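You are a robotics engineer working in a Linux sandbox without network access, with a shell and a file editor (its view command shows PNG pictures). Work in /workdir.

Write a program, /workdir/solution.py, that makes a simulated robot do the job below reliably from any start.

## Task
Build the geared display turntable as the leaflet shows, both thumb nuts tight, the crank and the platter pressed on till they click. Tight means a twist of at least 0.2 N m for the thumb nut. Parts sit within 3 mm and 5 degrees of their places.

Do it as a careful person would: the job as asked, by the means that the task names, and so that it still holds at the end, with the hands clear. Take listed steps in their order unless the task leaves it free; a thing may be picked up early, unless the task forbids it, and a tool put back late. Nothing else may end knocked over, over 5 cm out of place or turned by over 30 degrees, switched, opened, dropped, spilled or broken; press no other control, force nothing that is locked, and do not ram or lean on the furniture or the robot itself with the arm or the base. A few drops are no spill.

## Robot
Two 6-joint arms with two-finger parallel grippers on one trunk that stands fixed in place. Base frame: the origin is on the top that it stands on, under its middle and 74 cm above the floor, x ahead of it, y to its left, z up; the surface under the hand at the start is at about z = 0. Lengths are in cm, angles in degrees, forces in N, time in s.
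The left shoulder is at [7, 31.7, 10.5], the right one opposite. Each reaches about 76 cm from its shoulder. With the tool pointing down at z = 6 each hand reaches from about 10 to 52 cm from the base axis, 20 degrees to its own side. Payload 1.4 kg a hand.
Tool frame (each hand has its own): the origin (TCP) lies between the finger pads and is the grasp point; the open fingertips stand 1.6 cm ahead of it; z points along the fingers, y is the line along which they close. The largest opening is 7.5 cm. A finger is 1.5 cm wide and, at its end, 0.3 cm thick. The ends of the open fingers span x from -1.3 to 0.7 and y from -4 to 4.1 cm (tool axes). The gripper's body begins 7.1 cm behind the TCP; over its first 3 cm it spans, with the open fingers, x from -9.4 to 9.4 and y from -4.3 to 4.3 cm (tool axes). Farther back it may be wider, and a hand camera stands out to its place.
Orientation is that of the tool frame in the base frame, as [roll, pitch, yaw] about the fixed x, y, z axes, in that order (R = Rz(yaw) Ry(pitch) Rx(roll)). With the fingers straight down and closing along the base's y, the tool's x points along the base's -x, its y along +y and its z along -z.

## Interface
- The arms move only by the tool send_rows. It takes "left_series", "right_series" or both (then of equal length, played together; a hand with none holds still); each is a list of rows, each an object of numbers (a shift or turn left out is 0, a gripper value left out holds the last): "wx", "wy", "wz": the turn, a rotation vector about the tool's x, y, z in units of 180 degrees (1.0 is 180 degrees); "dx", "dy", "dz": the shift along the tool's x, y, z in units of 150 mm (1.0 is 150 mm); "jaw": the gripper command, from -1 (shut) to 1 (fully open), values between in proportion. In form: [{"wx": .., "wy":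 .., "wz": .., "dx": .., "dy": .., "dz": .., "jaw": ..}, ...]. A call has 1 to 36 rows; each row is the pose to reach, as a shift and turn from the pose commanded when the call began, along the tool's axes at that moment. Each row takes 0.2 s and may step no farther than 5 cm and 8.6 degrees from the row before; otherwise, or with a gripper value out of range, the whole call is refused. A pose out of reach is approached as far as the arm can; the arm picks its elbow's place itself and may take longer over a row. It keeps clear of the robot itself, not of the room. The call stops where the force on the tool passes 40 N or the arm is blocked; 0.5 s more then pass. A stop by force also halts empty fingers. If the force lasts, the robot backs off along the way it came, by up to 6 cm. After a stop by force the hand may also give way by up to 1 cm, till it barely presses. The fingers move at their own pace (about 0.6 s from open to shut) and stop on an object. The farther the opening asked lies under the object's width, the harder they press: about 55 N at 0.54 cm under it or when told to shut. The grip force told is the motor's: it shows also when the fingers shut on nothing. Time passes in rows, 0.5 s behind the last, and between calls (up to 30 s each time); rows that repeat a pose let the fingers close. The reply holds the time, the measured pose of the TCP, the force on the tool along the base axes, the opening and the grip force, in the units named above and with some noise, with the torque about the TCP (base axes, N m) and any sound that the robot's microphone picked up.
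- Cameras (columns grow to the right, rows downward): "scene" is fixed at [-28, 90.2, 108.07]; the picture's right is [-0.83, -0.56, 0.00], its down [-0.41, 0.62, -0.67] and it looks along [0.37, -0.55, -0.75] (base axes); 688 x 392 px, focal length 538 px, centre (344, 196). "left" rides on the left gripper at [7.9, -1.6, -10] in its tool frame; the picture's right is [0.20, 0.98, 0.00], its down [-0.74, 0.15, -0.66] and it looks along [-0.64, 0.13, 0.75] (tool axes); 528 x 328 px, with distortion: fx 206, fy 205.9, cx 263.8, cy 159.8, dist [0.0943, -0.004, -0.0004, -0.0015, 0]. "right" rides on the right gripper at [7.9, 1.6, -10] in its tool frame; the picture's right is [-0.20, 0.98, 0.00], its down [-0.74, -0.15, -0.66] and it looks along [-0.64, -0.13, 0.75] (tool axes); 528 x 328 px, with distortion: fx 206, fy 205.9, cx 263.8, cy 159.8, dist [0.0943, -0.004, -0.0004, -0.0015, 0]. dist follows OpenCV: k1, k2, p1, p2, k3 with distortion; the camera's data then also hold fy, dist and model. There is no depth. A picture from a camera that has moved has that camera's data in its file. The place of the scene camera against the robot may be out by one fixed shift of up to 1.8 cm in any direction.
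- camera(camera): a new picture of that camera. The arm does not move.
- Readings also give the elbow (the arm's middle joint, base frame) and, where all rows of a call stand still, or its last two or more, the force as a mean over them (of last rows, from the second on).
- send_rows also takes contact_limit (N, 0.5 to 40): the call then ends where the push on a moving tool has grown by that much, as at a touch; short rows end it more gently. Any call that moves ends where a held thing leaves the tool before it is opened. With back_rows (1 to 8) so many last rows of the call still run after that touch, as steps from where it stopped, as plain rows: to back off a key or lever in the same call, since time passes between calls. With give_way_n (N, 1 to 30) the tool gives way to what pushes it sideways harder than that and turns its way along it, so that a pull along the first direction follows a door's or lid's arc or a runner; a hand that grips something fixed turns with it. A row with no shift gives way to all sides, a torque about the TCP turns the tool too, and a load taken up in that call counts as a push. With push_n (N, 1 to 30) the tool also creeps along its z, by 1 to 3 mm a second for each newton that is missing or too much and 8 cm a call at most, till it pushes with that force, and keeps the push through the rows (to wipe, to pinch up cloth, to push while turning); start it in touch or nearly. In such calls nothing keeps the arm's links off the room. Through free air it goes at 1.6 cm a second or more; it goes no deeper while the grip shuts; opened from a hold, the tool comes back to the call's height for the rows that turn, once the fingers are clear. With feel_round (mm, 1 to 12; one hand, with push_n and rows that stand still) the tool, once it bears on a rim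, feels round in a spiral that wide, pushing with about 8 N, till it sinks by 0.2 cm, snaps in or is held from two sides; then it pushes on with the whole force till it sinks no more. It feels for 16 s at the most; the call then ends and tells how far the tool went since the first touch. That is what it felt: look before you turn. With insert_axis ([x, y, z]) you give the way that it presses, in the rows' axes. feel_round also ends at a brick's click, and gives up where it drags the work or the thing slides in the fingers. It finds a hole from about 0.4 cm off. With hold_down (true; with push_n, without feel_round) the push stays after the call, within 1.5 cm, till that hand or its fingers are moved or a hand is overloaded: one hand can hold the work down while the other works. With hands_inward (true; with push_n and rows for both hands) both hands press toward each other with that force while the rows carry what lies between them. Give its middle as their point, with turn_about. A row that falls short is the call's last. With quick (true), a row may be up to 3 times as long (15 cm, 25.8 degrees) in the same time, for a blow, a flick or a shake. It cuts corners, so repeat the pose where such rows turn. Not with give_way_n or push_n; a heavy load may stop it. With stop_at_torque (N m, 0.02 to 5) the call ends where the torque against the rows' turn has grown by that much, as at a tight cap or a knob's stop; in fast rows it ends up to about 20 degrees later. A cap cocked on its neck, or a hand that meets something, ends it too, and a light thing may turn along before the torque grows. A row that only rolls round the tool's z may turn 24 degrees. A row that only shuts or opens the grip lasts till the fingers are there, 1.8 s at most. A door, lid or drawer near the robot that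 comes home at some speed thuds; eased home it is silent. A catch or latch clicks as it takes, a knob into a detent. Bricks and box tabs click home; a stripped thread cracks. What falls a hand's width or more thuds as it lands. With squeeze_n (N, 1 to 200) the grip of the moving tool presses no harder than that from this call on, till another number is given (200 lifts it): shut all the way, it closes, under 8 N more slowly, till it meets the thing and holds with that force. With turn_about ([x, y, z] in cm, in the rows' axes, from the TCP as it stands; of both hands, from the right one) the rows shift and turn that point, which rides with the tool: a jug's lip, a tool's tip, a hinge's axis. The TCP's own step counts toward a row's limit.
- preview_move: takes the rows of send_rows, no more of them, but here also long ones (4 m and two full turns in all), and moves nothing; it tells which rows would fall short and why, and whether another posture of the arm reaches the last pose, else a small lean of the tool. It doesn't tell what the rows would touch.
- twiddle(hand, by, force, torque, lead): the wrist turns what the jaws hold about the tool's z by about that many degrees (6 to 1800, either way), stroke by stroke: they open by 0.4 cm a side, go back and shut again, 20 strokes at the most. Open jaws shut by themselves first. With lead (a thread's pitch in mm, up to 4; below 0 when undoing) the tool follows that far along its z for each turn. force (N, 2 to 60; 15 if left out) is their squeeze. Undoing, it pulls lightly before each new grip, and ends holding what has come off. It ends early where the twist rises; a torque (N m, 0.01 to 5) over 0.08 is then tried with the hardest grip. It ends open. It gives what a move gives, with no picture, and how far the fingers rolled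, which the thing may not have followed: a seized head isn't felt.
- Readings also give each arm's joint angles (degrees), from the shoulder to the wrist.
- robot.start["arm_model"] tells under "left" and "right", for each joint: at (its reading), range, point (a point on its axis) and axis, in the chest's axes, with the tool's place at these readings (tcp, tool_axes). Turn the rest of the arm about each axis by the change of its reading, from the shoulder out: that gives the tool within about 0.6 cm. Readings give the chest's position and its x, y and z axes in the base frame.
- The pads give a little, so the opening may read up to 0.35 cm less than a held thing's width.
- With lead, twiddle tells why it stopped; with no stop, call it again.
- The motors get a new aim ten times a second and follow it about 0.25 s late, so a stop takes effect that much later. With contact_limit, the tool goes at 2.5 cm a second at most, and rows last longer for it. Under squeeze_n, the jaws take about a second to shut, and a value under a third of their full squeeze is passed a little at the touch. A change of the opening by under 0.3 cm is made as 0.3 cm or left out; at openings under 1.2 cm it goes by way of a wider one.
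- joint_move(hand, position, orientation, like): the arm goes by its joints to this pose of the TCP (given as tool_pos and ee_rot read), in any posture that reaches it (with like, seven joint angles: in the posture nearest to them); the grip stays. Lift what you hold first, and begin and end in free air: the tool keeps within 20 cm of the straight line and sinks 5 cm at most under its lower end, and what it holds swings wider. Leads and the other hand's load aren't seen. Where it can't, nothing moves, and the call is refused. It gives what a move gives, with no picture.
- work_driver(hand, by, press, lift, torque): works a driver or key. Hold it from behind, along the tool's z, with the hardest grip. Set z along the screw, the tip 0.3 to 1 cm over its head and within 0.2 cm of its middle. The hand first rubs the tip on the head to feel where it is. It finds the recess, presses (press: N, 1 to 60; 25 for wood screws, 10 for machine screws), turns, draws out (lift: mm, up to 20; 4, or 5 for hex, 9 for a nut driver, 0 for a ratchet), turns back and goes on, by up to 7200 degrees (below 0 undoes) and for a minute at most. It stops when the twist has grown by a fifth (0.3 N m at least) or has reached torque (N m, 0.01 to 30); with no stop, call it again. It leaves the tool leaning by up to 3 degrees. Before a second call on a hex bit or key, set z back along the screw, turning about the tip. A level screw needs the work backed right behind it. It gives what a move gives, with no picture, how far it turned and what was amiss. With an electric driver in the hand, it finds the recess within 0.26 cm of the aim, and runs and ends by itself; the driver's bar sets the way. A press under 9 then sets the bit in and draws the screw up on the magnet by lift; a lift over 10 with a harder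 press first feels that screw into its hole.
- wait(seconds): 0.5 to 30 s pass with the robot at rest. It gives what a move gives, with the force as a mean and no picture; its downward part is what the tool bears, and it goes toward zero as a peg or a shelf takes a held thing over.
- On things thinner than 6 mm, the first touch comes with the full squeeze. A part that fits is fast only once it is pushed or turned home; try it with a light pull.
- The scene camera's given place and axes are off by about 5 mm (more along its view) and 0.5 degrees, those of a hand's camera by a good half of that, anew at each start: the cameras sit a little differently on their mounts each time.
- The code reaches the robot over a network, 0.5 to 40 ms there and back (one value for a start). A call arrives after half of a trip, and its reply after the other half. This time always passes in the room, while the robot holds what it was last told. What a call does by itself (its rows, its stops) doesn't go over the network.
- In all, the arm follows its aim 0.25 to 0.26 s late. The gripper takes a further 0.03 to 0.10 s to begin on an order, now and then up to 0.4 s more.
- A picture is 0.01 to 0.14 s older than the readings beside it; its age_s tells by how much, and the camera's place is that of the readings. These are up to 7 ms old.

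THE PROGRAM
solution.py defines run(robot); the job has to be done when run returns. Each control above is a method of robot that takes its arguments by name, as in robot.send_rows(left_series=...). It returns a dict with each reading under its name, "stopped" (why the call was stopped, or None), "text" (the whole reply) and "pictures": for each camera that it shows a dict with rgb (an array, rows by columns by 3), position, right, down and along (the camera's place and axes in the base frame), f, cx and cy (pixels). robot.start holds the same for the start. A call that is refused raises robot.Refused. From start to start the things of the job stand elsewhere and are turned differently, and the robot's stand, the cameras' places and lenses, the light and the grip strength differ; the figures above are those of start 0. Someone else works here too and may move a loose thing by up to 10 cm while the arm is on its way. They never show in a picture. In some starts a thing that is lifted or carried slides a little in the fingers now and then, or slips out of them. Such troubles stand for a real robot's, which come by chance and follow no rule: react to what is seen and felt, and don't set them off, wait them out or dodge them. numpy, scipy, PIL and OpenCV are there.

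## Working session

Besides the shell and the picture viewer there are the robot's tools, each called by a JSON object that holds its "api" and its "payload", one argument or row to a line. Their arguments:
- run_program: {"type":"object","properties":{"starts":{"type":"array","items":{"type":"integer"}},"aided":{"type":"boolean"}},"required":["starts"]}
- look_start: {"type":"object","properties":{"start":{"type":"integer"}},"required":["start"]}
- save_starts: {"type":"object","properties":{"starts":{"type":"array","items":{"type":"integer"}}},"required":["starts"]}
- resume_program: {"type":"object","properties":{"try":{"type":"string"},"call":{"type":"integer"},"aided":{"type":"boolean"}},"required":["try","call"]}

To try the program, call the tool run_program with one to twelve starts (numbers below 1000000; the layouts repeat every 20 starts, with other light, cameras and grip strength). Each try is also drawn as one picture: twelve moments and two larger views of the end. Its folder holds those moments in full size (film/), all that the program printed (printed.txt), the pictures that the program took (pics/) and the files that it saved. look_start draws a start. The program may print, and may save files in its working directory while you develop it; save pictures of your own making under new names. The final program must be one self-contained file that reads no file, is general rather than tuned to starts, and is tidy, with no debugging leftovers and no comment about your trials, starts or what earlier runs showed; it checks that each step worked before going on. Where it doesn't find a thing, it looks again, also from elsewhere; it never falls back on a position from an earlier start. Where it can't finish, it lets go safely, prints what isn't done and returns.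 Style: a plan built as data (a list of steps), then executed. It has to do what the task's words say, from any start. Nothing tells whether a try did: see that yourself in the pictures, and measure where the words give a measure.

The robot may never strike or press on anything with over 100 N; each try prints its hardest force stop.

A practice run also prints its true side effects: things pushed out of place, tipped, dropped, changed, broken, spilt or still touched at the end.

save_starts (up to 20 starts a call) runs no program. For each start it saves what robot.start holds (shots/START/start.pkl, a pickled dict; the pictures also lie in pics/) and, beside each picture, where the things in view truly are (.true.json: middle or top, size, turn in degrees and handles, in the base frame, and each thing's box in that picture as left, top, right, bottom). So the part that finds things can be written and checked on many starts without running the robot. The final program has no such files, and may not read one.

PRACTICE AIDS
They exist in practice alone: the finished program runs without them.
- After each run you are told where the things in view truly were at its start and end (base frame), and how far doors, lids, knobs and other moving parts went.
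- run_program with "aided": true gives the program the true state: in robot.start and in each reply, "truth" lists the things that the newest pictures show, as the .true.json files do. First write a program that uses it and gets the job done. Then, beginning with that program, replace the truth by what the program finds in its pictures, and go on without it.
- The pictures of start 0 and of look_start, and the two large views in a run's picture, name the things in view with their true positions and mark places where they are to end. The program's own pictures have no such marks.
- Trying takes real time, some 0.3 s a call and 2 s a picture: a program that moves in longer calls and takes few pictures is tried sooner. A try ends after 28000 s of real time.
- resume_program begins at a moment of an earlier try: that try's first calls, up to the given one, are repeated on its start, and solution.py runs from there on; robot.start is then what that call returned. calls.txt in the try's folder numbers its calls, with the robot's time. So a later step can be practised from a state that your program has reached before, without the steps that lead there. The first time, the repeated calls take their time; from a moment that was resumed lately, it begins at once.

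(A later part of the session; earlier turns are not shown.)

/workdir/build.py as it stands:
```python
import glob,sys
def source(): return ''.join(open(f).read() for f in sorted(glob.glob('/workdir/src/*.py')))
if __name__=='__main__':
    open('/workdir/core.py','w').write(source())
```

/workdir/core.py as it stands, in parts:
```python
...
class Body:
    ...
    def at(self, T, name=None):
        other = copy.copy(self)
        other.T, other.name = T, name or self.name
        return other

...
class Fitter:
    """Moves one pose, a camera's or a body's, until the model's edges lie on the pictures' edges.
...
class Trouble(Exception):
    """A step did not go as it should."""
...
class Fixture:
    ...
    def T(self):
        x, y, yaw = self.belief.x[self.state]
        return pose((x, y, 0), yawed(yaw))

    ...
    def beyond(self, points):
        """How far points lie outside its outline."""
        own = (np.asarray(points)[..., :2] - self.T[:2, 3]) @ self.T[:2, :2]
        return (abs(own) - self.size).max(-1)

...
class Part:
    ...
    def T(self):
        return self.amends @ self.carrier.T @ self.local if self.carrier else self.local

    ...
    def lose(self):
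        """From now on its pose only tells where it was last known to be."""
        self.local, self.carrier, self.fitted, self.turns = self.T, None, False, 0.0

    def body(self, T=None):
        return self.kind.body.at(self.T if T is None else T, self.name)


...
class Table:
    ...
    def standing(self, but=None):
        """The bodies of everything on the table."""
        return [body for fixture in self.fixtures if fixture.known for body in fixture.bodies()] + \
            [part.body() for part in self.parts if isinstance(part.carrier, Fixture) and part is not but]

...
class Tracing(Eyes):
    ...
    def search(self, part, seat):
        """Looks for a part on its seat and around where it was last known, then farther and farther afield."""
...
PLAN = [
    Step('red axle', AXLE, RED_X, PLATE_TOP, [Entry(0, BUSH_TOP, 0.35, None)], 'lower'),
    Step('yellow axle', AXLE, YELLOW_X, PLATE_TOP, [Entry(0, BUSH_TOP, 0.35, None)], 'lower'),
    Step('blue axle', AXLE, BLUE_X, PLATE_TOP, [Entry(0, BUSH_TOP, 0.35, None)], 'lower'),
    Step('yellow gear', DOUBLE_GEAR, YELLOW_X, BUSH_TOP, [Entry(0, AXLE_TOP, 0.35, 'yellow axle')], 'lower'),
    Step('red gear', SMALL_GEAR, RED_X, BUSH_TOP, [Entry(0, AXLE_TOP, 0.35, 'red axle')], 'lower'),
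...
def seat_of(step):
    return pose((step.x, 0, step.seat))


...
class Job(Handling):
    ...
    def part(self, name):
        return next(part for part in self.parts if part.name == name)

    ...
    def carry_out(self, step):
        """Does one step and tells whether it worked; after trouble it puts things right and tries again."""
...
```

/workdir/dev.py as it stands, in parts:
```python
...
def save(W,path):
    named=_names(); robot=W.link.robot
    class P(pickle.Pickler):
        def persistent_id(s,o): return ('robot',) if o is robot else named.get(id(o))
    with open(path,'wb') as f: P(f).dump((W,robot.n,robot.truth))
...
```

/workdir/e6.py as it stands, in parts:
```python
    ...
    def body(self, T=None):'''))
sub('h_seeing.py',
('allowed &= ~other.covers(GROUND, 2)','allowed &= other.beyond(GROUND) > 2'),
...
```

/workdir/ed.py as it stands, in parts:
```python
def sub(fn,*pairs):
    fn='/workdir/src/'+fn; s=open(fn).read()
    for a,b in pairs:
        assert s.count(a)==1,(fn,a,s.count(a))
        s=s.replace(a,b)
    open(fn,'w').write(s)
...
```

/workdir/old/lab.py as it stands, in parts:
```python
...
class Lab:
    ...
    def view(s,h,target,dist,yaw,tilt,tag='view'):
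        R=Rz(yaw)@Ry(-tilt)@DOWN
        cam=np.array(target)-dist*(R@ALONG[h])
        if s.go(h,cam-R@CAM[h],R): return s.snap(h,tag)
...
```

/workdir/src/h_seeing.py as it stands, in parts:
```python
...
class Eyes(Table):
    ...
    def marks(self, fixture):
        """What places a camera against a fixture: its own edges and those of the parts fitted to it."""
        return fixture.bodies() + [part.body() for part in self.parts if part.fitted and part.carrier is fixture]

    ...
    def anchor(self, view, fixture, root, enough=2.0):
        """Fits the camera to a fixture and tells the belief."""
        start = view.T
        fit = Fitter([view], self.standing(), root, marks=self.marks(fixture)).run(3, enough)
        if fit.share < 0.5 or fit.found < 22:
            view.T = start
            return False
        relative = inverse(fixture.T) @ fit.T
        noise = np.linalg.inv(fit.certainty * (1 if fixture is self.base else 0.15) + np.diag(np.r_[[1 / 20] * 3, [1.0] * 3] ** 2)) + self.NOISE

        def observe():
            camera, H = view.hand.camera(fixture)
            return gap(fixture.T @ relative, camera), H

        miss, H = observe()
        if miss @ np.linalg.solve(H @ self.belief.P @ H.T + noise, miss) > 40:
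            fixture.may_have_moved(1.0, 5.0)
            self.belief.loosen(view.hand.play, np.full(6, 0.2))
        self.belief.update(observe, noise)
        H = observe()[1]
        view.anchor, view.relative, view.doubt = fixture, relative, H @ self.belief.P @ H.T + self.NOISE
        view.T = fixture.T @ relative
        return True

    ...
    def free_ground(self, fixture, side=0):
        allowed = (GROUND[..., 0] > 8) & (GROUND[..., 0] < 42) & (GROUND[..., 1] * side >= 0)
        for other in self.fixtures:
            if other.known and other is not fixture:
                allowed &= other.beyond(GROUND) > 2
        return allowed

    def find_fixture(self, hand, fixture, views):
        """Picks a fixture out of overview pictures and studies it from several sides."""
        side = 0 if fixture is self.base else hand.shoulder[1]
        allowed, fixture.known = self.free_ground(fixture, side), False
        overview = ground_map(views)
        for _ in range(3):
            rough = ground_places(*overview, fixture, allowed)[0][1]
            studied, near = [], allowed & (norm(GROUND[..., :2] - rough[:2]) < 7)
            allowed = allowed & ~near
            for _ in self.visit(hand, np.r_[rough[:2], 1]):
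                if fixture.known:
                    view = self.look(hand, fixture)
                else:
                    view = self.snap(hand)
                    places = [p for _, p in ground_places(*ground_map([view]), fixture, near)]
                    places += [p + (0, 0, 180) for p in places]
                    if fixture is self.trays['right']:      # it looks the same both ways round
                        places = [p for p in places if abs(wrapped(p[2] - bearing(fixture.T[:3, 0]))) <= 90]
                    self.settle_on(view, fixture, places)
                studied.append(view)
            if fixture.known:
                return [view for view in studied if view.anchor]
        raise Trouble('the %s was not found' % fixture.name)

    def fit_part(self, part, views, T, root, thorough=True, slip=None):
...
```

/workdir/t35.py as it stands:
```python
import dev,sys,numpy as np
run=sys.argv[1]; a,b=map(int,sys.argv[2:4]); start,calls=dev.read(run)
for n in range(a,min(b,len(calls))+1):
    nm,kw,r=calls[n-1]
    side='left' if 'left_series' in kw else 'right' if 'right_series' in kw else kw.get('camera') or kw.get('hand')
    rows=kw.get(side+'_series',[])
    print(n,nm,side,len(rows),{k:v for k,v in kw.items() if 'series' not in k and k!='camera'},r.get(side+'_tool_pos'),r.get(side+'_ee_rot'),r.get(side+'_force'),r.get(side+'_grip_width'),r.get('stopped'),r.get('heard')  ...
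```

```bash
cd /workdir && cat src/h_tracing.py; grep -n "STEP\|wiggle\|rock" runs/036_start1*/log.txt | grep -v STEP | awk '{print $1,$2,$3,$4,$5,$6,$7,$8,$9}' | sed 's/runs.036_//' | head -120
```

```text
# ---------------------------------------------------------------- looking for what has moved or fallen

def flipped(part, T):
    return T @ pose(UP * part.kind.height, turn((np.pi, 0, 0)))


class Tracing(Eyes):
    """Finds things again after they were moved or dropped."""

    def standing_out(self, kind, view):
        """Per pixel: above 0 where it differs from its surroundings as the part would, 0 where known things explain that."""
        usual = cv2.medianBlur(view.rgb.clip(0, 255).astype(np.uint8), 2 * int(24 * kind.spot.radius) + 1)
        odd = likeness(kind.spot.colour, view.rgb) * np.clip(norm(view.rgb - usual) / 40, 0, 1)
        pixels = np.stack(np.meshgrid(*[np.arange(0.5, n, 2) for n in view.size]), -1)
        rays, ground = view.rays(pixels), view.on_plane(pixels, 0)
        depth, paint, owner = cast(self.standing() + view.hands, view.eye, rays)
        height = np.where(owner < 0, 0, view.eye[2] + rays[:, 2] * np.minimum(depth, 999))
        relief = (height + paint).reshape(pixels.shape[:2]).astype(np.float32)
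        plain = cv2.morphologyEx(relief, cv2.MORPH_GRADIENT, np.ones((3, 3))) < 0.1
        plain &= ((height < 2) & (ground[:, 0] > 9) & (ground[:, 0] < self.leaflet() + 3)).reshape(plain.shape)
        return ((odd - 0.3) * cv2.resize(plain.astype(np.float32), odd.shape[::-1])).astype(np.float32)

    def tumbles(self, kind, views, last):
        """The poses near the last known one, standing or lying, in which a part best covers what stands out, with their scores."""
        random, middle = np.random.default_rng(0), kind.body.middle
        corners, maps = kind.corners - middle, [self.standing_out(kind, view) for view in views]
        points = random.uniform(corners.min(0) - 0.9, corners.max(0) + 0.9, (20000, 3))
        depth = kind.telltale.distance(points + middle)
        points = np.vstack([points[depth < 0][:40], points[(depth > 0.4) & (depth < 0.9)][:40]])

        def resting_height(at, R):
            return self.floor_at(at) - (R.as_matrix()[:, 2] @ corners.T).min(1)

        def score(at, R, step=1):
            world = np.einsum('nij,kj->nki', R.as_matrix(), points[::step]) + at[:, None]
            inside, outside = np.split(np.mean([sample(m, v.project(world)) * v.sees(at)[:, None] for m, v in zip(maps, views)], 0), 2, 1)
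            afloat = at[:, 2] - resting_height(at, R)
            return inside.mean(1) - outside.clip(0).mean(1) - (-0.35 - afloat).clip(0) - 0.03 * at[:, 2]

        n = 40000
        tilts = random.normal(0, min(0.2, 0.7 / kind.body.reach), n) + 90 * DEG * (random.random(n) < 0.6) * (kind.height > kind.spot.radius)
        R = Rotation.from_rotvec(unit(random.normal(size=(n, 3)) * (1, 1, 0)) * tilts[:, None]) * \
            Rotation.from_rotvec(np.outer(random.normal(bearing(last[:3, 0]), 15, n), UP), degrees=True)
        at = last[:3, 3] + random.normal(0, 6, (n, 3))
        at[:, 2] = resting_height(at, R) + random.exponential(0.5, n)
        value = score(at, R, 4)
        for spread, count, room in ((0.5, 200, 0.6), (0.35, 80, 0.8), (0.25, 40, 1), (0.15, 20, 1), (0.1, 16, 1), (0.06, 12, 1)):
            best = np.repeat(leaders(at, value, room, count), 40)
            steps = random.normal(0, spread, (2, len(best), 3)) * (np.arange(len(best)) % 40 > 0)[:, None]
            at, R = at[best] + steps[0], Rotation.from_rotvec(steps[1] * 1.3 / kind.body.reach) * R[best]
            value = score(at, R)
        return [(value[k], pose(at[k], R[k].as_matrix()) @ pose(-middle)) for k in leaders(at, value, 1, 5)]

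    def nearest_hand(self, point):
        return min(self.hands.values(), key=lambda hand: norm(hand.shoulder - point))

    def nearest_fixture(self, point):
        return min(self.fixtures, key=lambda fixture: fixture.beyond(point))

    def study(self, hand, target, swings=(0, 50, -50)):
        """Pictures of target from several sides; a fixture that should be there but is in none of them is found anew."""
        fixture = self.nearest_fixture(target)
        self.park(self.other(hand))
        views = [self.look(hand, fixture) for _ in self.visit(hand, np.r_[target[:2], 1], swings)]
        fixture.in_sight = any(view.anchor for view in views)
        if views and not fixture.in_sight and fixture.beyond(target) < 0:
            views, fixture.in_sight = self.find_fixture(hand, fixture, views), True
        return views

    def recognise(self, part, views, near):
        """The pose of a part that these pictures show near a pose, standing or fallen; or None."""
        kind, guesses = part.kind, self.standing_guesses(part, views, near[:3, 3])
        fallen = sorted([(score - 0.1 * sum(norm(apply(T, kind.body.middle) - p) < 1.5 for p in part.sightings), T)
                         for score, T in self.tumbles(kind, views, near)], key=lambda option: -option[0])
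        fits = [self.fit_part(part, views, T, spread_of(0.3, 7, lever=-T[:3, :3] @ kind.body.middle)) for _, T in fallen]
        if kind is not AXLE:
            guesses += [(fit.T, spread_of(0.15, 1.5)) for fit in fits if fit.share > 0.5]
        T = self.best_guess(part, views, guesses, 12 if kind in (AXLE, BRIDGE) else 5)
        if T is None and kind is AXLE and fallen[0][0] > 0.14:      # two parallel edges prove little by themselves
            T = fits[0].T
            part.sightings.append(apply(T, kind.body.middle))
        return T

    def search(self, part, seat):
        """Looks for a part on its seat and around where it was last known, then farther and farther afield."""
        last = part.T
        afield = sorted(itertools.product((20, 34), range(-45, 46, 18), [0]), key=lambda p: norm(p - last[:3, 3]))
        for k, target in enumerate([last[:3, 3]] * 2 + list(np.array(afield, float))):
            views = self.study(self.nearest_hand(target), target, (25, -80, 80, -25) if k == 1 else (0, 50, -50))
            if not views:
                continue
            T = self.best_guess(part, views, [(self.base.T @ seat, spread_of((0.08, 0.08, 0.3), (2, 2, 1)))], 12)
            T = self.recognise(part, views, pose(target, last[:3, :3])) if T is None else T
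            if T is not None:
                part.put(flipped(part, T) if part.kind in REVERSIBLE and lean(T) > 90 else T, self.nearest_fixture(T[:3, 3]))
                return
        raise Trouble('the %s is nowhere to be seen' % part.name)
start103/log.txt:153: wiggle 604 (3.5, 1.5)    
start103/log.txt:155: wiggle 611 (3.5, 1.5)    
start103/log.txt:157: rock 594 616 [-0.06, -0.04, 4.27] 1.48 err
start103/log.txt:178: rock 691 697 [-0.09, -0.02, 4.25] 2.04 err
start103/log.txt:202: rock 767 774 [-0.08, 0.02, 4.22] 1.79 err
start103/log.txt:224: rock 850 856 [-0.07, -0.02, 4.2] 1.91 err
start109/log.txt:209: wiggle 638 (3.5, 1.5)    
start109/log.txt:211: rock 630 642 [-0.0, -0.05, 4.2] 0.13 err
start109/log.txt:232: wiggle 721 (3.5, 1.5)    
start109/log.txt:234: rock 714 725 [0.07, 0.04, 4.31] 1.3 err
start109/log.txt:258: wiggle 836 (3.5, 1.5)    
start109/log.txt:260: rock 827 840 [0.03, -0.03, 4.23] 1.36 err
start109/log.txt:282: rock 959 966 [0.13, -0.05, 4.28] 2.49 err
start111/log.txt:196: wiggle 816 (3.5, 1.5)    
start111/log.txt:198: rock 809 821 [0.01, -0.02, 4.23] 3.01 err
start111/log.txt:220: wiggle 946 (3.5, 1.5)    
start111/log.txt:222: rock 936 951 [-0.07, -0.04, 4.27] 2.64 err
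start111/log.txt:246: wiggle 1086 (3.5, 1.5)    
start111/log.txt:248: rock 1076 1091 [0.03, -0.05, 4.19] 2.43 err
start111/log.txt:269: wiggle 1213 (3.5, 1.5)    
start111/log.txt:271: wiggle 1220 (3.5, 1.5)    
start111/log.txt:273: wiggle 1227 (3.5, 2)    
start111/log.txt:275: rock 1205 1232 [-0.01, -0.09, 4.2] 1.51 err
start112/log.txt:165: wiggle 666 (3.5, 1.5)    
start112/log.txt:167: rock 657 670 [-0.04, 0.06, 4.23] 4.6 err
start112/log.txt:189: wiggle 802 (3.5, 1.5)    
start112/log.txt:191: rock 792 806 [-0.05, 0.11, 3.99] 4.45 err
start114/log.txt:163: wiggle 652 (3.5, 1.5)    
start114/log.txt:165: rock 642 657 [0.17, -0.12, 4.26] 2.62 err
start114/log.txt:187: wiggle 780 (3.5, 1.5)    
start114/log.txt:189: rock 771 785 [0.0, -0.04, 4.23] 2.88 err
start114/log.txt:212: wiggle 908 (3.5, 1.5)    
start114/log.txt:214: rock 900 913 [-0.06, -0.07, 4.23] 2.3 err
start114/log.txt:234: wiggle 1003 (3.5, 1.5)    
start114/log.txt:236: rock 995 1008 [-0.12, -0.08, 4.22] 1.51 err
start116/log.txt:156: rock 601 609 [0.02, 0.06, 4.22] 2.15 err
start116/log.txt:177: wiggle 709 (3.5, 1.5)    
start116/log.txt:179: rock 701 713 [0.07, 0.01, 4.24] 1.48 err
start116/log.txt:200: wiggle 797 (3.5, 1.5)    
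start116/log.txt:202: rock 788 801 [-0.08, -0.02, 4.24] 1.18 err
start116/log.txt:224: wiggle 932 (3.5, 1.5)    
start116/log.txt:226: rock 924 936 [-0.05, -0.02, 4.36] 2.92 err
start117/log.txt:180: wiggle 616 (3.5, 1.5)    
start117/log.txt:182: rock 607 620 [-0.07, -0.0, 4.26] 3.28 err
start117/log.txt:203: wiggle 729 (3.5, 1.5)    
start117/log.txt:205: rock 721 733 [-0.08, -0.0, 4.27] 3.99 err
start117/log.txt:228: wiggle 851 (3.5, 1.5)    
start117/log.txt:230: rock 842 855 [-0.09, -0.01, 4.26] 3.64 err
start117/log.txt:251: wiggle 962 (3.5, 1.5)    
start117/log.txt:253: rock 954 966 [-0.1, -0.02, 4.29] 3.5 err
start137/log.txt:198: wiggle 693 (3.5, 1.5)    
start137/log.txt:200: wiggle 699 (3.5, 1.5)    
start137/log.txt:202: wiggle 705 (3.5, 2)    
start137/log.txt:204: rock 684 709 [-0.03, 0.07, 4.24] 3.26 err
start137/log.txt:226: wiggle 837 (3.5, 1.5)    
start137/log.txt:228: rock 828 841 [-0.14, 0.1, 4.24] 3.75 err
start137/log.txt:251: wiggle 956 (3.5, 1.5)    
start137/log.txt:253: rock 947 960 [-0.12, 0.1, 4.25] 3.12 err
start137/log.txt:275: wiggle 1058 (3.5, 1.5)    
start137/log.txt:277: rock 1049 1062 [-0.11, 0.06, 4.23] 2.06 err
```

```bash
cd /workdir && tail -60 runs/036_start112/log.txt | head -45; ls runs/036_start112; python t35.py 036_start112 805 837
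```

```text
  enter 569 596 [-0.12, -0.03, 6.63] 1.28 err [-0.02, 0.08, 0.08] tilt 1.0
   held 598 2 0.66 [-0.12, -0.03, 6.62] 1.29 err [-0.02, 0.08, 0.08] tilt 1.0 [4.53, 0.04, 1.1] 
   held 612 2 0.67 [-0.02, 0.11, 6.55] 1.12 err [-0.02, 0.02, 0.1] tilt 1.0 [4.53, 0.05, 1.1] 
   held 626 2 0.68 [0.07, 0.08, 6.59] 1.35 err [-0.03, 0.08, 0.15] tilt 1.0 [4.52, 0.04, 1.1] 
   held 640 2 0.70 [-0.15, 0.18, 6.49] 1.1 err [-0.05, 0.09, 0.14] tilt 1.0 [4.53, 0.04, 1.09] 
   held 657 2 0.71 [-0.08, -0.02, 5.52] 3.0 err [-0.07, -0.0, 0.17] tilt 3.0 [4.54, 0.04, 1.09] 
  enter 596 657 [-0.08, -0.02, 5.52] 3.0 err [-0.07, -0.0, 0.17] tilt 3.0
   held 664 2 0.69 [0.07, -0.04, 4.72] 4.45 err [-0.02, 0.08, 0.07] tilt 4.0 [4.56, 0.02, 0.98] 
    wiggle 666 (3.5, 1.5)
   held 670 2 0.74 [-0.04, 0.06, 4.23] 4.6 err [-0.03, 0.08, 0.09] tilt 5.0 [4.56, 0.01, 0.96] 
  rock 657 670 [-0.04, 0.06, 4.23] 4.6 err [-0.03, 0.08, 0.09] tilt 5.0
  let_go 670 675 [-0.04, 0.01, 4.23] 3.42 err [-0.04, 0.03, 0.08] tilt 0.0
  grip 2 ('left', [-4.5, 0.0, -0.3], 0, 1.61, 1.61)
   stands 681 True [23.18, -1.76, 4.25] 3.13 err [0.28, 0.35, 0.1]
   stands 684 True [23.15, -1.78, 4.26] 2.59 err [0.25, 0.33, 0.11]
   stands 686 True [23.15, -1.77, 4.28] 1.64 err [0.25, 0.34, 0.13]
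  pick 676 700 2.52
  post 704 True [30.11, -18.49, 13.96]
   held 706 2 0.78 [0.01, -0.05, 9.25] 0.53 err [-0.09, 0.05, 0.1] tilt 2.0 [-4.49, -0.09, 1.25] *
   held 710 2 0.77 [-0.0, -0.07, 8.1] 1.24 err [-0.1, 0.04, 0.16] tilt 1.0 [-4.49, -0.08, 1.25] 
   held 720 2 0.80 [0.03, 0.07, 7.56] 0.48 err [-0.07, 0.08, 0.12] tilt 1.0 [-4.49, -0.07, 1.24] 
   held 725 2 0.80 [0.0, 0.05, 7.56] 0.49 err [-0.1, 0.06, 0.12] tilt 1.0 [-4.49, -0.07, 1.25] 
   held 729 2 0.81 [-0.01, 0.04, 7.58] 0.5 err [-0.11, 0.05, 0.13] tilt 1.0 [-4.49, -0.07, 1.25] 
   held 734 2 0.83 [-0.05, 0.11, 6.7] 0.92 err [-0.04, 0.01, 0.15] tilt 2.0 [-4.5, -0.07, 1.25] 
  enter 708 734 [-0.05, 0.11, 6.7] 0.92 err [-0.04, 0.01, 0.15] tilt 2.0
   held 736 2 0.84 [-0.06, 0.12, 6.68] 0.98 err [-0.05, 0.01, 0.14] tilt 2.0 [-4.49, -0.07, 1.25] 
   held 750 2 0.85 [0.03, -0.04, 6.34] 1.01 err [-0.07, 0.05, 0.1] tilt 2.0 [-4.5, -0.06, 1.25] 
   held 764 2 0.85 [0.0, -0.09, 6.35] 1.02 err [-0.09, 0.01, 0.1] tilt 2.0 [-4.5, -0.06, 1.25] 
   held 778 2 0.84 [0.01, -0.1, 6.37] 0.98 err [-0.09, -0.01, 0.13] tilt 2.0 [-4.49, -0.05, 1.25] 
   held 792 2 0.81 [-0.08, 0.01, 5.53] 2.6 err [-0.07, 0.0, 0.18] tilt 4.0 [-4.49, -0.05, 1.24] 
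  enter 734 792 [-0.08, 0.01, 5.53] 2.6 err [-0.07, 0.0, 0.18] tilt 4.0
   held 800 2 0.70 [-0.14, 0.04, 4.5] 3.79 err [-0.14, 0.03, 0.25] tilt 5.0 [-4.47, -0.03, 1.02] 
    wiggle 802 (3.5, 1.5)
   held 806 2 0.65 [-0.05, 0.11, 3.99] 4.45 err [-0.03, 0.1, -0.16] tilt 5.0 [-4.45, 0.03, 1.31] 
  rock 792 806 [-0.05, 0.11, 3.99] 4.45 err [-0.03, 0.1, -0.16] tilt 5.0
  let_go 806 811 [-0.11, 0.02, 4.25] 1.78 err [-0.11, 0.02, 0.1] tilt 0.0
  study 811 837 TROUBLE the base was not found
  search 811 837 TROUBLE the base was not found
Traceback (most recent call last):
  File "/workdir/dev.py", line 116, in main
    if not W.carry_out(core.PLAN[k]): print('GAVE UP',k); break
           ~~~~~~~~~~~^^^^^^^^^^^^^^
  File "/workdir/exp5.py", line 12, in carry_out
    if k==1: part.lose(); W.search(part,seat_of(step))
                          ~~~~~~~~^^^^^^^^^^^^^^^^^^^^
calls.pkl
calls.txt
core_used.py
film
film.png
log.txt
pics
printed.txt
solution.py
state0.pkl
state1.pkl
state2.pkl
state3.pkl
state4.pkl
state5.pkl
state6.pkl
state7.pkl
state8.pkl
805 camera right 0 {} None None None None None 
806 camera left 0 {} None None None None None 
807 send_rows left 2 {} [18.07, -3.18, 5.48] [178.2, -0.8, 177.6] [0.0, -1.2, 3.5] 2.52 None 
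808 send_rows left 2 {} [18.07, -3.19, 5.49] [178.2, -0.8, 177.6] [0.6, -0.6, 0.5] 4.03 None 
809 send_rows left 7 {} [18.09, -3.17, 8.44] [178.0, -0.9, 177.6] [-0.7, -0.1, -1.8] 4.03 None 
810 camera right 0 {} None None None None None 
811 camera left 0 {} None None None None None 
812 send_rows right 31 {} [24.15, -42.83, 12.9] [-179.3, 9.9, 146.2] [2.0, -1.2, 1.4] 4.03 None 
813 send_rows left 27 {} [26.32, 43.08, 13.96] [178.5, 14.5, -151.2] [2.8, 1.0, 1.6] 4.03 None 
814 send_rows right 24 {} [19.24, -7.76, 15.39] [-179.2, 6.0, -122.6] [-0.9, -3.4, -1.1] 7.49 None 
815 camera right 0 {} None None None None None 
816 send_rows right 17 {} [24.62, -8.73, 15.51] [178.8, 6.1, -72.2] [-2.4, -1.7, -2.2] 7.49 None 
817 camera right 0 {} None None None None None 
818 send_rows right 22 {} [17.75, -5.5, 15.18] [-178.3, 6.2, -147.0] [1.0, 1.6, 0.6] 7.49 None 
819 camera right 0 {} None None None None None 
820 send_rows right 11 {} [19.21, -7.37, 15.31] [-179.1, 6.1, -121.6] [0.9, 3.6, 2.1] 7.49 None 
821 camera right 0 {} None None None None None 
822 send_rows right 17 {} [24.56, -8.48, 15.44] [178.9, 6.4, -71.9] [-1.0, -1.6, -1.2] 7.49 None 
823 camera right 0 {} None None None None None 
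824 send_rows right 22 {} [17.58, -5.31, 15.37] [-178.4, 6.6, -146.7] [1.4, 3.0, 1.7] 7.49 None 
825 camera right 0 {} None None None None None 
826 send_rows right 11 {} [23.35, -12.23, 15.33] [-179.4, 6.2, -135.8] [1.1, 2.3, 2.1] 7.49 None 
827 camera right 0 {} None None None None None 
828 send_rows right 17 {} [28.26, -14.7, 15.41] [178.8, 6.4, -86.1] [-2.9, -0.8, -2.0] 7.49 None 
829 camera right 0 {} None None None None None 
830 send_rows right 28 {} [22.23, -6.99, 15.34] [-177.8, 7.4, 174.4] [-0.8, -2.3, -1.4] 7.49 None 
831 camera right 0 {} None None None None None 
832 send_rows right 17 {} [13.39, -8.04, 15.42] [-179.3, 5.7, -110.0] [2.7, 2.9, 1.7] 7.49 None 
833 camera right 0 {} None None None None None 
834 send_rows right 17 {} [18.87, -8.18, 15.37] [178.6, 6.4, -60.1] [-1.6, -1.8, -2.4] 7.49 None 
835 camera right 0 {} None None None None None 
836 send_rows right 23 {} [11.4, -6.41, 15.33] [-178.3, 6.6, -135.0] [1.0, 1.2, 1.3] 7.49 None 
837 camera right 0 {} None None None None None 
```

```bash
cd /workdir && cat src/c_view.py
```

```text
# ---------------------------------------------------------------- pictures and fitting

class View:
    """A picture with its lens and the camera's pose T (x right, y down, z along)."""

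    def __init__(self, picture):
        self.raw = np.asarray(picture['rgb'], np.float32)
        self.balance(np.ones(3))
        self.size = np.array(self.rgb.shape[1::-1])
        self.f = np.array([picture['f'], picture.get('fy', picture['f'])], float)
        self.c = np.array([picture['cx'], picture['cy']], float)
        self.dist = np.array(picture.get('dist', np.zeros(5)), float)
        axes = np.array([picture[k] for k in ('right', 'down', 'along')], float).T
        self.told = pose(picture['position'], true_rotation(axes))
        self.T = self.told
        self.riding, self.passing = [], []

    @property
    def hands(self):
        """What hides the table: the bodies that ride with the camera, and the other hand."""
        return [body.at(self.T @ body.T) for body in self.riding] + self.passing

    def balance(self, gains):
        """Takes the colour cast out; what is burnt out stays white."""
        burnt = np.clip((self.raw.min(-1, keepdims=True) - 225) / 25, 0, 1)
        self.rgb = (self.raw * (gains + (1 - gains) * burnt)).astype(np.float32)
        self.images, self.slopes = (self.rgb, tint(self.rgb)), {}

    def shows(self, points, around=()):
        """Which points are in the picture and hidden neither by a hand nor by these bodies."""
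        seen = self.sees(points)
        way = points[seen] - self.eye
        seen[seen] = cast(self.hands + list(around), self.eye, unit(way))[0] > norm(way) - 0.15
        return seen

    @property
    def eye(self):
        return self.T[:3, 3]

    def project(self, points):
        p = (np.asarray(points, float) - self.eye) @ self.T[:3, :3]
        z = np.maximum(p[..., 2], 1e-3)
        x, y = np.clip(p[..., 0] / z, -2.5, 2.5), np.clip(p[..., 1] / z, -2.5, 2.5)
        k1, k2, p1, p2, k3 = self.dist
        r = x * x + y * y
        s = 1 + r * (k1 + r * (k2 + r * k3))
        return np.stack([x * s + 2 * p1 * x * y + p2 * (r + 2 * x * x),
                         y * s + p1 * (r + 2 * y * y) + 2 * p2 * x * y], -1) * self.f + self.c

    def rays(self, pixels):
        K = np.array([[self.f[0], 0, self.c[0]], [0, self.f[1], self.c[1]], [0, 0, 1]])
        flat = cv2.undistortPoints(np.asarray(pixels, float).reshape(-1, 1, 2), K, self.dist)[:, 0]
        return unit(np.c_[flat, np.ones(len(flat))]) @ self.T[:3, :3].T

    def on_plane(self, pixels, z):
        rays = self.rays(pixels)
        return self.eye + rays * ((z - self.eye[2]) / np.minimum(rays[:, 2], -0.02))[:, None]

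    def within(self, pixels, margin=3):
        return ((pixels >= margin) & (pixels <= self.size - 1 - margin)).all(-1)

    def sees(self, points, margin=3):
        return self.within(self.project(points), margin) & ((points - self.eye) @ self.T[:3, 2] > 2)

    def flow(self, points, pivot):
        """How the pixels of these points move with a twist about pivot: n x 2 x 6."""
        here = self.project(points)
        by_shift = np.stack([(self.project(points + d) - here) / 0.01 for d in np.eye(3) * 0.01], -1)
        return np.concatenate([by_shift, np.cross((points - pivot)[:, None], by_shift)], -1)

    def slope(self, blur, by_tint):
        """Colour gradients of the blurred picture, scaled so that a step reads its height."""
        if (blur, by_tint) not in self.slopes:
            soft = cv2.GaussianBlur(self.images[by_tint], (0, 0), blur)
            gain = 2.5 * np.hypot(blur, 1.0) / 8
            self.slopes[blur, by_tint] = [cv2.Sobel(soft, cv2.CV_32F, *d, scale=gain) for d in ((1, 0), (0, 1))]
        return self.slopes[blur, by_tint]


def sample(image, pixels, how=cv2.INTER_LINEAR):
    flat = np.asarray(pixels, np.float32).reshape(-1, 2)
    rows = -(-len(flat) // 1024)
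    grid = np.zeros((rows * 1024, 2), np.float32)
    grid[:len(flat)] = flat
    out = cv2.remap(image, grid.reshape(rows, 1024, 2), None, how, borderMode=cv2.BORDER_REPLICATE)
    return out.reshape(rows * 1024, -1)[:len(flat)].reshape(pixels.shape[:-1] + image.shape[2:])


def edge_strength(step, expected):
    """0 to 1: how well colour steps pass for edges with the expected change (zeros if any will do)."""
    size = norm(step)
    agree = np.einsum('...k,...k', step, expected) / (size + 1e-6)
    gate = np.where(expected.any(-1), np.clip((agree - 0.15) / 0.55, 0, 1), 0.8)
    return gate * size ** 2 / (size ** 2 + 22.0 ** 2)


class Edges:
    """The edges of a body that a view should show, given the other bodies around it."""

    def __init__(self, view, body, around, slack=2.0):
        self.view, self.body = view, body
        points, tangents, trust = body.outline(view.eye)
        world = apply(body.T, points)
        keep = view.sees(world, 4)
        self.points, self.tangents, self.trust, self.index = points, tangents, trust, np.arange(len(points))
        self.expected = np.zeros((len(points), 3))
        self.keep(keep)
        if len(self):
            self.label(around, slack)

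    def __len__(self):
        return len(self.points)

    def keep(self, which):
        for name in ('points', 'tangents', 'trust', 'expected', 'index'):
            setattr(self, name, getattr(self, name)[which])

    def label(self, around, slack):
        view, n = self.view, len(self)
        pixels, normals = self.lines()
        to_point = apply(self.body.T, self.points) - view.eye
        rays = np.vstack([unit(to_point)] + [view.rays(pixels + normals * d) for d in (-1.3, 1.3, -slack, slack)])
        bodies = [self.body] + [b for b in around if b.name != self.body.name]
        depth, paint, owner = (a.reshape(5, n) for a in cast(bodies, view.eye, rays))
        distance = norm(to_point)
        covered = ((owner[1:] > 0) & (depth[1:] < distance - 0.9)).any(0)
        colour = tint(COLOUR) if self.body.by_tint else COLOUR
        change = colour[paint[2]] - colour[paint[1]]
        self.expected = unit(change) * (norm(change)[:, None] > DOUBT[paint[1]] + DOUBT[paint[2]])
        self.keep((depth[0] > distance - 0.12) & ~covered & (paint[1] != paint[2]))

    def lines(self):
        world = apply(self.body.T, self.points)
        pixels = self.view.project(world)
        along = unit(self.view.project(world + self.tangents @ self.body.T[:3, :3].T * 0.01) - pixels)
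        return pixels, along[:, ::-1] * (1, -1)

    def match(self, spread):
        """Pixels, normals, offsets to the likeliest edges nearby, and the strengths of those."""
        pixels, normals = self.lines()
        reach = int(min(2.5 * spread + 1, 14) * 2)
        t = np.arange(-reach - 3, reach + 4) / 2
        line = pixels[:, None] + normals[:, None] * t[:, None]
        along = (normals[:, ::-1] * (1, -1))[:, None]
        image = self.view.images[self.body.by_tint]
        profile = sum(sample(image, line + along * d, cv2.INTER_CUBIC) for d in (-0.8, 0, 0.8)) / 3
        step = (profile[:, 4:] + profile[:, 3:-1] - profile[:, 1:-3] - profile[:, :-4]) * 0.8
        size, t = norm(step), t[3:-3]
        before, here, after = size[:, :-2], size[:, 1:-1], size[:, 2:]
        strength = edge_strength(step[:, 1:-1], self.expected[:, None]) * ((here >= before) & (here > after))
        offset = t + 0.25 * np.clip((after - before) / np.maximum(2 * here - before - after, 1e-6), -1, 1)
        best = (strength * here ** 0.3 * np.exp(-0.5 * (offset / (1.5 * spread)) ** 2)).argmax(1)
        rows = np.arange(len(self))
        return pixels, normals, offset[rows, best], strength[rows, best] * self.view.within(pixels)

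    def support(self):
        """The trusted edge points that lie on an edge of the picture, and all trusted ones."""
        if not len(self):
            return 0.0, 0.0
        _, _, offset, strength = self.match(0.8)
        return float((self.trust * np.minimum(1, 1.6 * strength) * np.exp(-0.5 * (offset / 0.9) ** 2)).sum()), \
            float(self.trust.sum())


Fit = namedtuple('Fit', 'T found share certainty slip')


def carried(lever):
    """Turns a twist about a pivot into the same motion's twist about the point that lever leads to."""
    carry = np.eye(6)
    carry[:3, 3:] = np.cross(np.eye(3), lever).T
    return carry


def spread_of(shift, degrees, axes=np.eye(3), lever=(0, 0, 0)):
    """Square root of a twist's covariance, from the deviations along and about axes through a pivot.

    lever leads from the pivot to the origin of the pose that the twist nudges.
    """
    deviations = np.r_[np.broadcast_to(shift, 3), np.broadcast_to(degrees, 3) * DEG]
    return carried(lever) @ np.kron(np.eye(2), axes) @ np.diag(deviations)


def leaders(points, value, room, count, among=6000):
    """The numbers of the best points, no two of which lie within room of each other."""
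    chosen = []
    for k in np.argsort(-value)[:among].tolist():
        if len(chosen) < count and (norm(points[chosen] - points[k]) > room).all():
            chosen.append(k)
    return chosen


class Fitter:
    """Moves one pose, a camera's or a body's, until the model's edges lie on the pictures' edges.

    With a body, the views are taken as they are and the body moves; without one, the single view
    moves against the marks. root is the prior's spread, as spread_of gives it. slip is the spread
    of a twist by which the first view may see the body elsewhere than the others do.
    """

    def __init__(self, views, around, root, body=None, marks=(), slip=None):
        self.views, self.around, self.root, self.body = views, around, root, body
        self.marks = [[body] if body else marks] * len(views)
        self.mover, self.sign = (body, 1) if body else (views[0], -1)
        self.mean = self.mover.T
        self.twin, self.slip = copy.copy(self.mover), np.zeros((6, 6))
        if slip is not None:
            self.marks[0], self.slip = [self.twin], slip

    def place(self, T, slipped=np.zeros(6)):
        self.mover.T, self.twin.T = T, nudged(T, self.slip @ slipped)

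    def edges(self, slack=2.0):
        found = [Edges(v, m, self.around + v.hands, slack) for v, marks in zip(self.views, self.marks) for m in marks]
        return [e for e in found if len(e)]

    def flow(self, e):
        return self.sign * e.view.flow(apply(e.body.T, e.points), self.mover.T[:3, 3])

    def whitened(self):
        return np.linalg.solve(self.root, gap(self.mover.T, self.mean))

    def guesses(self, count):
        """The likeliest poses within the prior, by random search on ever sharper pictures."""
        edges = self.edges()
        total = sum(len(e) for e in edges)
        if total < 8:
            return [self.mover.T]
        random = np.random.default_rng(0)
        for e in edges:
            e.keep(random.random(len(e)) < max(170 / total, 12 / len(e)))
        terms = [(e, *e.lines(), (self.flow(e) @ self.root).astype(np.float32)) for e in edges if len(e)]
        flows = np.vstack([t[3] for t in terms])
        size, axes = np.linalg.eigh(np.einsum('nij,nik->jk', flows, flows) / len(flows))
        size = np.sqrt(np.maximum(size, 1e-9))
        trust = sum(e.trust.sum() for e in edges)

        def score(x, blur):
            total = 0
            for e, pixels, normals, flow in terms:
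                at = pixels + (x.astype(np.float32) @ flow.reshape(-1, 6).T).reshape(len(x), -1, 2)
                gx, gy = (sample(g, at) for g in e.view.slope(blur, e.body.by_tint))
                step = gx * normals[:, :1].astype(np.float32) + gy * normals[:, 1:].astype(np.float32)
                total = total + (edge_strength(step * 0.6, e.expected.astype(np.float32))
                                 * e.view.within(at, 0)) @ e.trust
            return total / trust - 0.004 * (x ** 2).sum(1)

        x = random.normal(size=(int(np.clip(60 * np.prod(np.maximum(size / 2.5, 1)), 200, 2500)), 6)) * 1.15
        x[0] = 0
        blurs = [b for b in (5.0, 3.5, 2.2) if b < size.max() * 0.6] + [1.4, 1.4]
        for blur in blurs:
            best = x[leaders(x @ axes * size, score(x, blur), blur * 1.2, 10, 300)]
            steps = (random.normal(size=(len(best), 40, 6)) * np.minimum(0.55 * blur / size, 0.5)) @ axes.T
            steps[:, 0] = 0
            x = (best[:, None] + steps).reshape(-1, 6)
        return [nudged(self.mover.T, self.root @ x) for x in x[leaders(x @ axes * size, score(x, 1.4), 2.5, count, 300)]]

    def refine(self, spreads):
        normal, slipped = np.eye(12), np.zeros(6)
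        for k, spread in enumerate(spreads):
            if k % 3 == 0:
                edges = self.edges(max(2.0, spread))
            if not edges:
                break
            rows, misses, weights = [], [], []
            for e in edges:
                _, normals, offset, strength = e.match(spread)
                rows.append(np.einsum('ni,nij->nj', normals, self.flow(e)) @ np.c_[self.root, self.slip * (e.body is self.twin)])
                misses.append(offset)
                weights.append(strength * e.trust)
            J, miss, weight = np.vstack(rows), np.concatenate(misses), np.concatenate(weights)
            x, step = np.r_[self.whitened(), slipped], np.zeros(12)
            for _ in range(4):
                w = weight / (1 + ((miss - J @ step) / spread) ** 2) ** 2 / (0.6 + spread) ** 2
                normal = J.T @ (J * w[:, None]) + np.eye(12)
                step = np.linalg.solve(normal, J.T @ (w * miss) - x)
            slipped = slipped + step[6:]
            self.place(nudged(self.mover.T, self.root @ step[:6]), slipped)
        found, total = np.sum([e.support() for e in self.edges()] + [(0, 1e-6)], 0)
        whiten = np.linalg.inv(self.root)
        fit = Fit(self.mover.T, found, found / total, whiten.T @ (normal[:6, :6] - np.eye(6)) @ whiten, self.slip @ slipped)
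        return found * (0.5 + fit.share) - 0.5 * (self.whitened() ** 2).sum() - 0.5 * slipped @ slipped, fit

    def run(self, tries=3, enough=2.0):
        """The best fit. Unless a share of enough is reached from where the pose stands, coarse guesses are tried too."""
        def attempt(T):
            self.place(T)
            return self.refine((2.5, 1.8, 1.2, 0.9, 0.7, 0.7))

        fits = [attempt(self.mean)]
        if tries and fits[0][1].share < enough:
            self.place(self.mean)
            fits += [attempt(T) for T in self.guesses(tries)]
        best = max(fits, key=lambda f: f[0])[1]
        self.place(best.T)
        return best
```

```bash
cd /workdir && cat src/g_motion.py; cat t57.py
```

```text
# ---------------------------------------------------------------- moving about

SAFE_HEIGHT = 13.5


def attitude(heading, pitch=0.0):
    """Fingers down, the camera looking toward heading; pitch swings the fingers that way too."""
    return yawed(heading) @ turn((0, -pitch * DEG, 0)) @ DOWN


def raised(T, height=SAFE_HEIGHT):
    return shifted(T, UP * max(0.0, height - T[2, 3]))


class Table:
    """The two hands and all that is known to stand around them."""

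    def __init__(self, robot):
        self.link, self.belief = Link(robot), Belief()
        self.hands = {side: Hand(self.link, side, self.belief) for side in ('left', 'right')}
        self.base = Fixture(self.belief, BASE)
        self.trays = {'left': Fixture(self.belief, GEAR_TRAY), 'right': Fixture(self.belief, PLATTER_TRAY)}
        self.fixtures = [*self.trays.values(), self.base]
        self.parts = []

    def other(self, hand):
        return self.hands['left' if hand.side == 'right' else 'right']

    def standing(self, but=None):
        """The bodies of everything on the table."""
        return [body for fixture in self.fixtures if fixture.known for body in fixture.bodies()] + \
            [part.body() for part in self.parts if isinstance(part.carrier, Fixture) and part is not but]

    def leaflet(self):
        """The leaflet leans back somewhere behind the trays; this is the nearest that it can be."""
        edges = [apply(f.T, f.shapes[0].solids[0].corners())[:, 0].max() for f in self.fixtures if f.known]
        return max(edges + [39.0]) + 1.5

    def surroundings(self, hand, but=None):
        """A function that tells at given joints how far the fingers stay clear, the rest of the arm, and the hand of its own arm."""
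        things, wall = self.standing(but) + [MAST], self.leaflet()

        def clearance(q, *widths):
            balls = hand.balls(q, widths)
            near = np.vstack([balls.fingers, balls.hand, balls.forearm])
            room = near[:, 2].copy()
            for body in things:
                if (norm(near[:, :3] - apply(body.T, body.middle)) - near[:, 3]).min() < body.reach + 2:
                    room = np.minimum(room, body.distance(near[:, :3]))
            room = np.minimum(room, (wall + 0.45 * near[:, 2] - near[:, 0]) * 0.91) - near[:, 3]
            count = len(balls.fingers)
            return room[:count].min(), room[count:].min(), apart(np.vstack(balls[:2]), balls.upper_arm)

        return clearance

    def line(self, hand, T, step=2.0, start=None):
        """Joint readings along the straight way of the tool to T."""
        q = hand.q if start is None else start
        origin = hand.tool(q)
        way = gap(T, origin)
        count = int(max(norm(way[:3]) / step, norm(way[3:]) / DEG / 6)) + 1
        path = []
        for k in range(1, count + 1):
            q = hand.joints_for(nudged(origin, way * k / count), q)
            if q is None or hand.chain.room(q) < -1:
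                raise Trouble('the %s hand cannot reach there' % hand.side)
            path.append(q)
        return path

    def swing(self, hand, start, goal, step=3.0):
        """Joint readings from start to goal that neither dip below the straight way's height nor graze the own arm."""
        heights = hand.tool(start)[2, 3], hand.tool(goal)[2, 3]
        length = max(norm(hand.tool(start)[:3, 3] - hand.tool(goal)[:3, 3]) / step, abs(goal - start).max() / 6.5)
        need, path = min(2.0, hand.elbow_room(start), hand.elbow_room(goal)), []
        for share in np.linspace(0, 1, int(length * 1.3) + 3)[1:]:
            share -= 0.3 * np.sin(2 * np.pi * share) / (2 * np.pi)
            q = start + (goal - start) * share
            T, height = hand.tool(q), np.interp(share, (0, 1), heights)
            higher = hand.joints_for(raised(T, height), q) if T[2, 3] < height - 0.3 else q
            path.append(hand.stretched(q if higher is None else higher, need))
        return path

    def above(self, hand, T, near=None, insist=False):
        """Joint readings at a safe height over T, or None; the fingers swing outward if the arm is short."""
        axis = unit(np.cross(T[:3, 3] - hand.shoulder, UP))
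        for swing, need in ((0, 4), (7, 4), (14, 4), (21, 2), (0, 0), (10, 0)):
            q = hand.joints_for(nudged(raised(T), np.r_[0, 0, 0, axis * swing * DEG]), near)
            if q is not None and hand.room(q) > need:
                return q
        if insist:
            raise Trouble('the %s hand cannot get above there' % hand.side)
        return None

    def lift_off(self, hand):
        """Joint readings that take the hand up to a safe height."""
        if hand.T[2, 3] > SAFE_HEIGHT - 0.5:
            return [hand.q]
        return self.line(hand, hand.tool(self.above(hand, hand.T, hand.q, insist=True)))

    def route(self, hand, T):
        """Up, across and down again to T."""
        up, goal = self.lift_off(hand), self.above(hand, T, insist=True)
        return up + self.swing(hand, up[-1], goal) + self.line(hand, T, start=goal)

    @staticmethod
    def move(hand, path, **options):
        hand.must(hand.follow(path, **options))

    def rise(self, hand, height, **options):
        self.move(hand, self.line(hand, shifted(hand.T, UP * height), min(0.7, height / 2)), **options)

    def withdraw(self):
        """A hand that was posted close to the other one goes back the way it came."""
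        for hand in self.hands.values():
            way, hand.way_back = hand.way_back, []
            if way:
                self.move(hand, way)

    def ready(self, hand):
        self.withdraw()
        if hand.astray:
            way = self.lift_off(hand)
            self.move(hand, way[:-1] + [hand.stretched(way[-1], 3.0)])
            hand.find_aim()

    def go(self, hand, T, **options):
        """Takes the hand to T; the other one makes way first if it has to."""
        self.ready(hand)
        way, other = self.route(hand, T), self.other(hand)
        shell = other.shell(other.q)
        if min(hand.keeps_off(q, shell) for q in way) < 1:
            self.park(other)
        self.move(hand, way, **options)

    def park(self, hand):
        self.ready(hand)
        side = np.sign(hand.shoulder[1])
        T = pose((25, 43 * side, SAFE_HEIGHT), attitude(33 * side, 12))
        if norm(gap(T, hand.T)) > 3:
            self.move(hand, self.route(hand, T))
import dev,core,sys
for run in sys.argv[1:]:
    W,R=dev.at(run,8); orig=core.Job.enter
    def enter(s,step,part,entry):
        if entry is step.entries[2]: dev.save(s,f'runs/{run}/state81.pkl'); print(run,R.n); raise dev.Done()
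        return orig(s,step,part,entry)
    core.Job.enter=enter
    try: W.carry_out(core.PLAN[8])
    except dev.Done as e: print(e)
    core.Job.enter=orig
```

```bash
cd /workdir && cat > t58.py <<'E'
import dev,core,exp5,numpy as np
from core import *
run='036_start112'
W,R=dev.at(run,8)
step=PLAN[8]; part=W.part('bridge')
assert W.carry_out(step)
part.fitted=False; part.posts=[]
assert W.carry_out(step)
part.fitted=False
print(R.n)
dev.save(W,f'runs/{run}/state82.pkl')
E
time python t58.py
cat > t59.py <<'E'
import dev,core,numpy as np
from core import *
run='036_start112'
W,R=dev.at(run,82)
step=PLAN[8]; part=W.part('bridge')
orig=Fitter.run
def run_(s,*a,**k):
    f=orig(s,*a,**k); print('   fit',R.n,a,round(f.found),round(f.share,2)); return f
Fitter.run=run_
part.lose()
try: W.search(part,seat_of(step))
except BaseException as e: print(repr(e))
E
python t59.py; ls runs/036_start112/pics | sed -n '1,3p'
```

```text
811
   fit 815 (3, 0.72) 376 0.45
   fit 815 (3, 1.72) 386 0.46
   fit 817 (3, 0.72) 345 0.43
   fit 817 (3, 1.72) 345 0.43
   fit 819 (3, 0.72) 384 0.48
   fit 819 (3, 1.72) 389 0.49
   fit 821 (3,) 373 0.46
   fit 821 (3,) 253 0.32
   fit 821 (3,) 253 0.32
   fit 821 (3,) 373 0.46
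   fit 823 (3,) 341 0.42
   fit 823 (3,) 265 0.33
   fit 823 (3,) 265 0.33
   fit 823 (3,) 341 0.42
   fit 825 (3,) 376 0.47
   fit 825 (3,) 272 0.35
   fit 825 (3,) 271 0.35
   fit 825 (3,) 378 0.47
   fit 827 (3,) 132 0.17
   fit 827 (3,) 187 0.24
   fit 827 (3,) 108 0.15
   fit 827 (3,) 155 0.2
   fit 829 (3,) 103 0.13
   fit 829 (3,) 103 0.13
   fit 829 (3,) 127 0.16
   fit 829 (3,) 95 0.13
   fit 831 (3,) 216 0.38
   fit 831 (3,) 183 0.29
   fit 831 (3,) 179 0.29
   fit 831 (3,) 217 0.38
   fit 833 (3,) 82 0.11
   fit 833 (3,) 112 0.14
   fit 833 (3,) 72 0.1
   fit 833 (3,) 127 0.16
   fit 835 (3,) 175 0.23
   fit 835 (3,) 151 0.2
   fit 835 (3,) 151 0.2
   fit 835 (3,) 175 0.23
   fit 837 (3,) 123 0.18
   fit 837 (3,) 197 0.25
   fit 837 (3,) 114 0.18
   fit 837 (3,) 171 0.22
Trouble('the base was not found')
000_left.json
000_left.png
000_right.json
real	1m32.981s
user	1m30.735s
sys	0m2.060s
```

```bash
cd /workdir && cat ed.py && python - <<'E'
from ed import sub
sub('h_seeing.py',
("""        \"\"\"Fits the camera to a fixture and tells the belief.\"\"\"
        start = view.T
        fit = Fitter([view], self.standing(), root, marks=self.marks(fixture)).run(3, enough)
        if fit.share < 0.5 or fit.found < 22:
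""","""        \"\"\"Fits the camera to a fixture and tells the belief. A lost part may lie on the fixture and hide some of it.\"\"\"
        start, lost = view.T, [part.body() for part in self.parts if part.carrier is None and fixture.beyond(part.T[:3, 3]) < 0]
        fit = Fitter([view], self.standing() + lost, root, marks=self.marks(fixture)).run(3, enough)
        if fit.share < (0.4 if lost and fit.found > 200 else 0.5) or fit.found < 22:
"""),
("""        allowed, fixture.known = self.free_ground(fixture, side), False
""","""        allowed, known, fixture.known = self.free_ground(fixture, side), fixture.known, False
"""),
("""        raise Trouble('the %s was not found' % fixture.name)
""","""        fixture.known = known
        raise Trouble('the %s was not found' % fixture.name)
"""))
E
python build.py; python t59.py
```

```text
def sub(fn,*pairs):
    fn='/workdir/src/'+fn; s=open(fn).read()
    for a,b in pairs:
        assert s.count(a)==1,(fn,a,s.count(a))
        s=s.replace(a,b)
    open(fn,'w').write(s)
def between(fn,a,b,new):
    """replaces from the start of a up to the start of b (b None: the end)"""
    fn='/workdir/src/'+fn; s=open(fn).read(); assert s.count(a)==1,(a,s.count(a)); i=s.index(a); j=len(s) if b is None else s.index(b,i+1)
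    open(fn,'w').write(s[:i]+new+s[j:])
   fit 815 (3, 0.72) 309 0.62
   fit 817 (3, 0.72) 257 0.57
   fit 819 (3, 0.72) 320 0.69
   fit 819 (3, 2.0) 118 0.69
   fit 819 (3, 2.0) 109 0.63
   fit 819 (3, 2.0) 141 0.81
```

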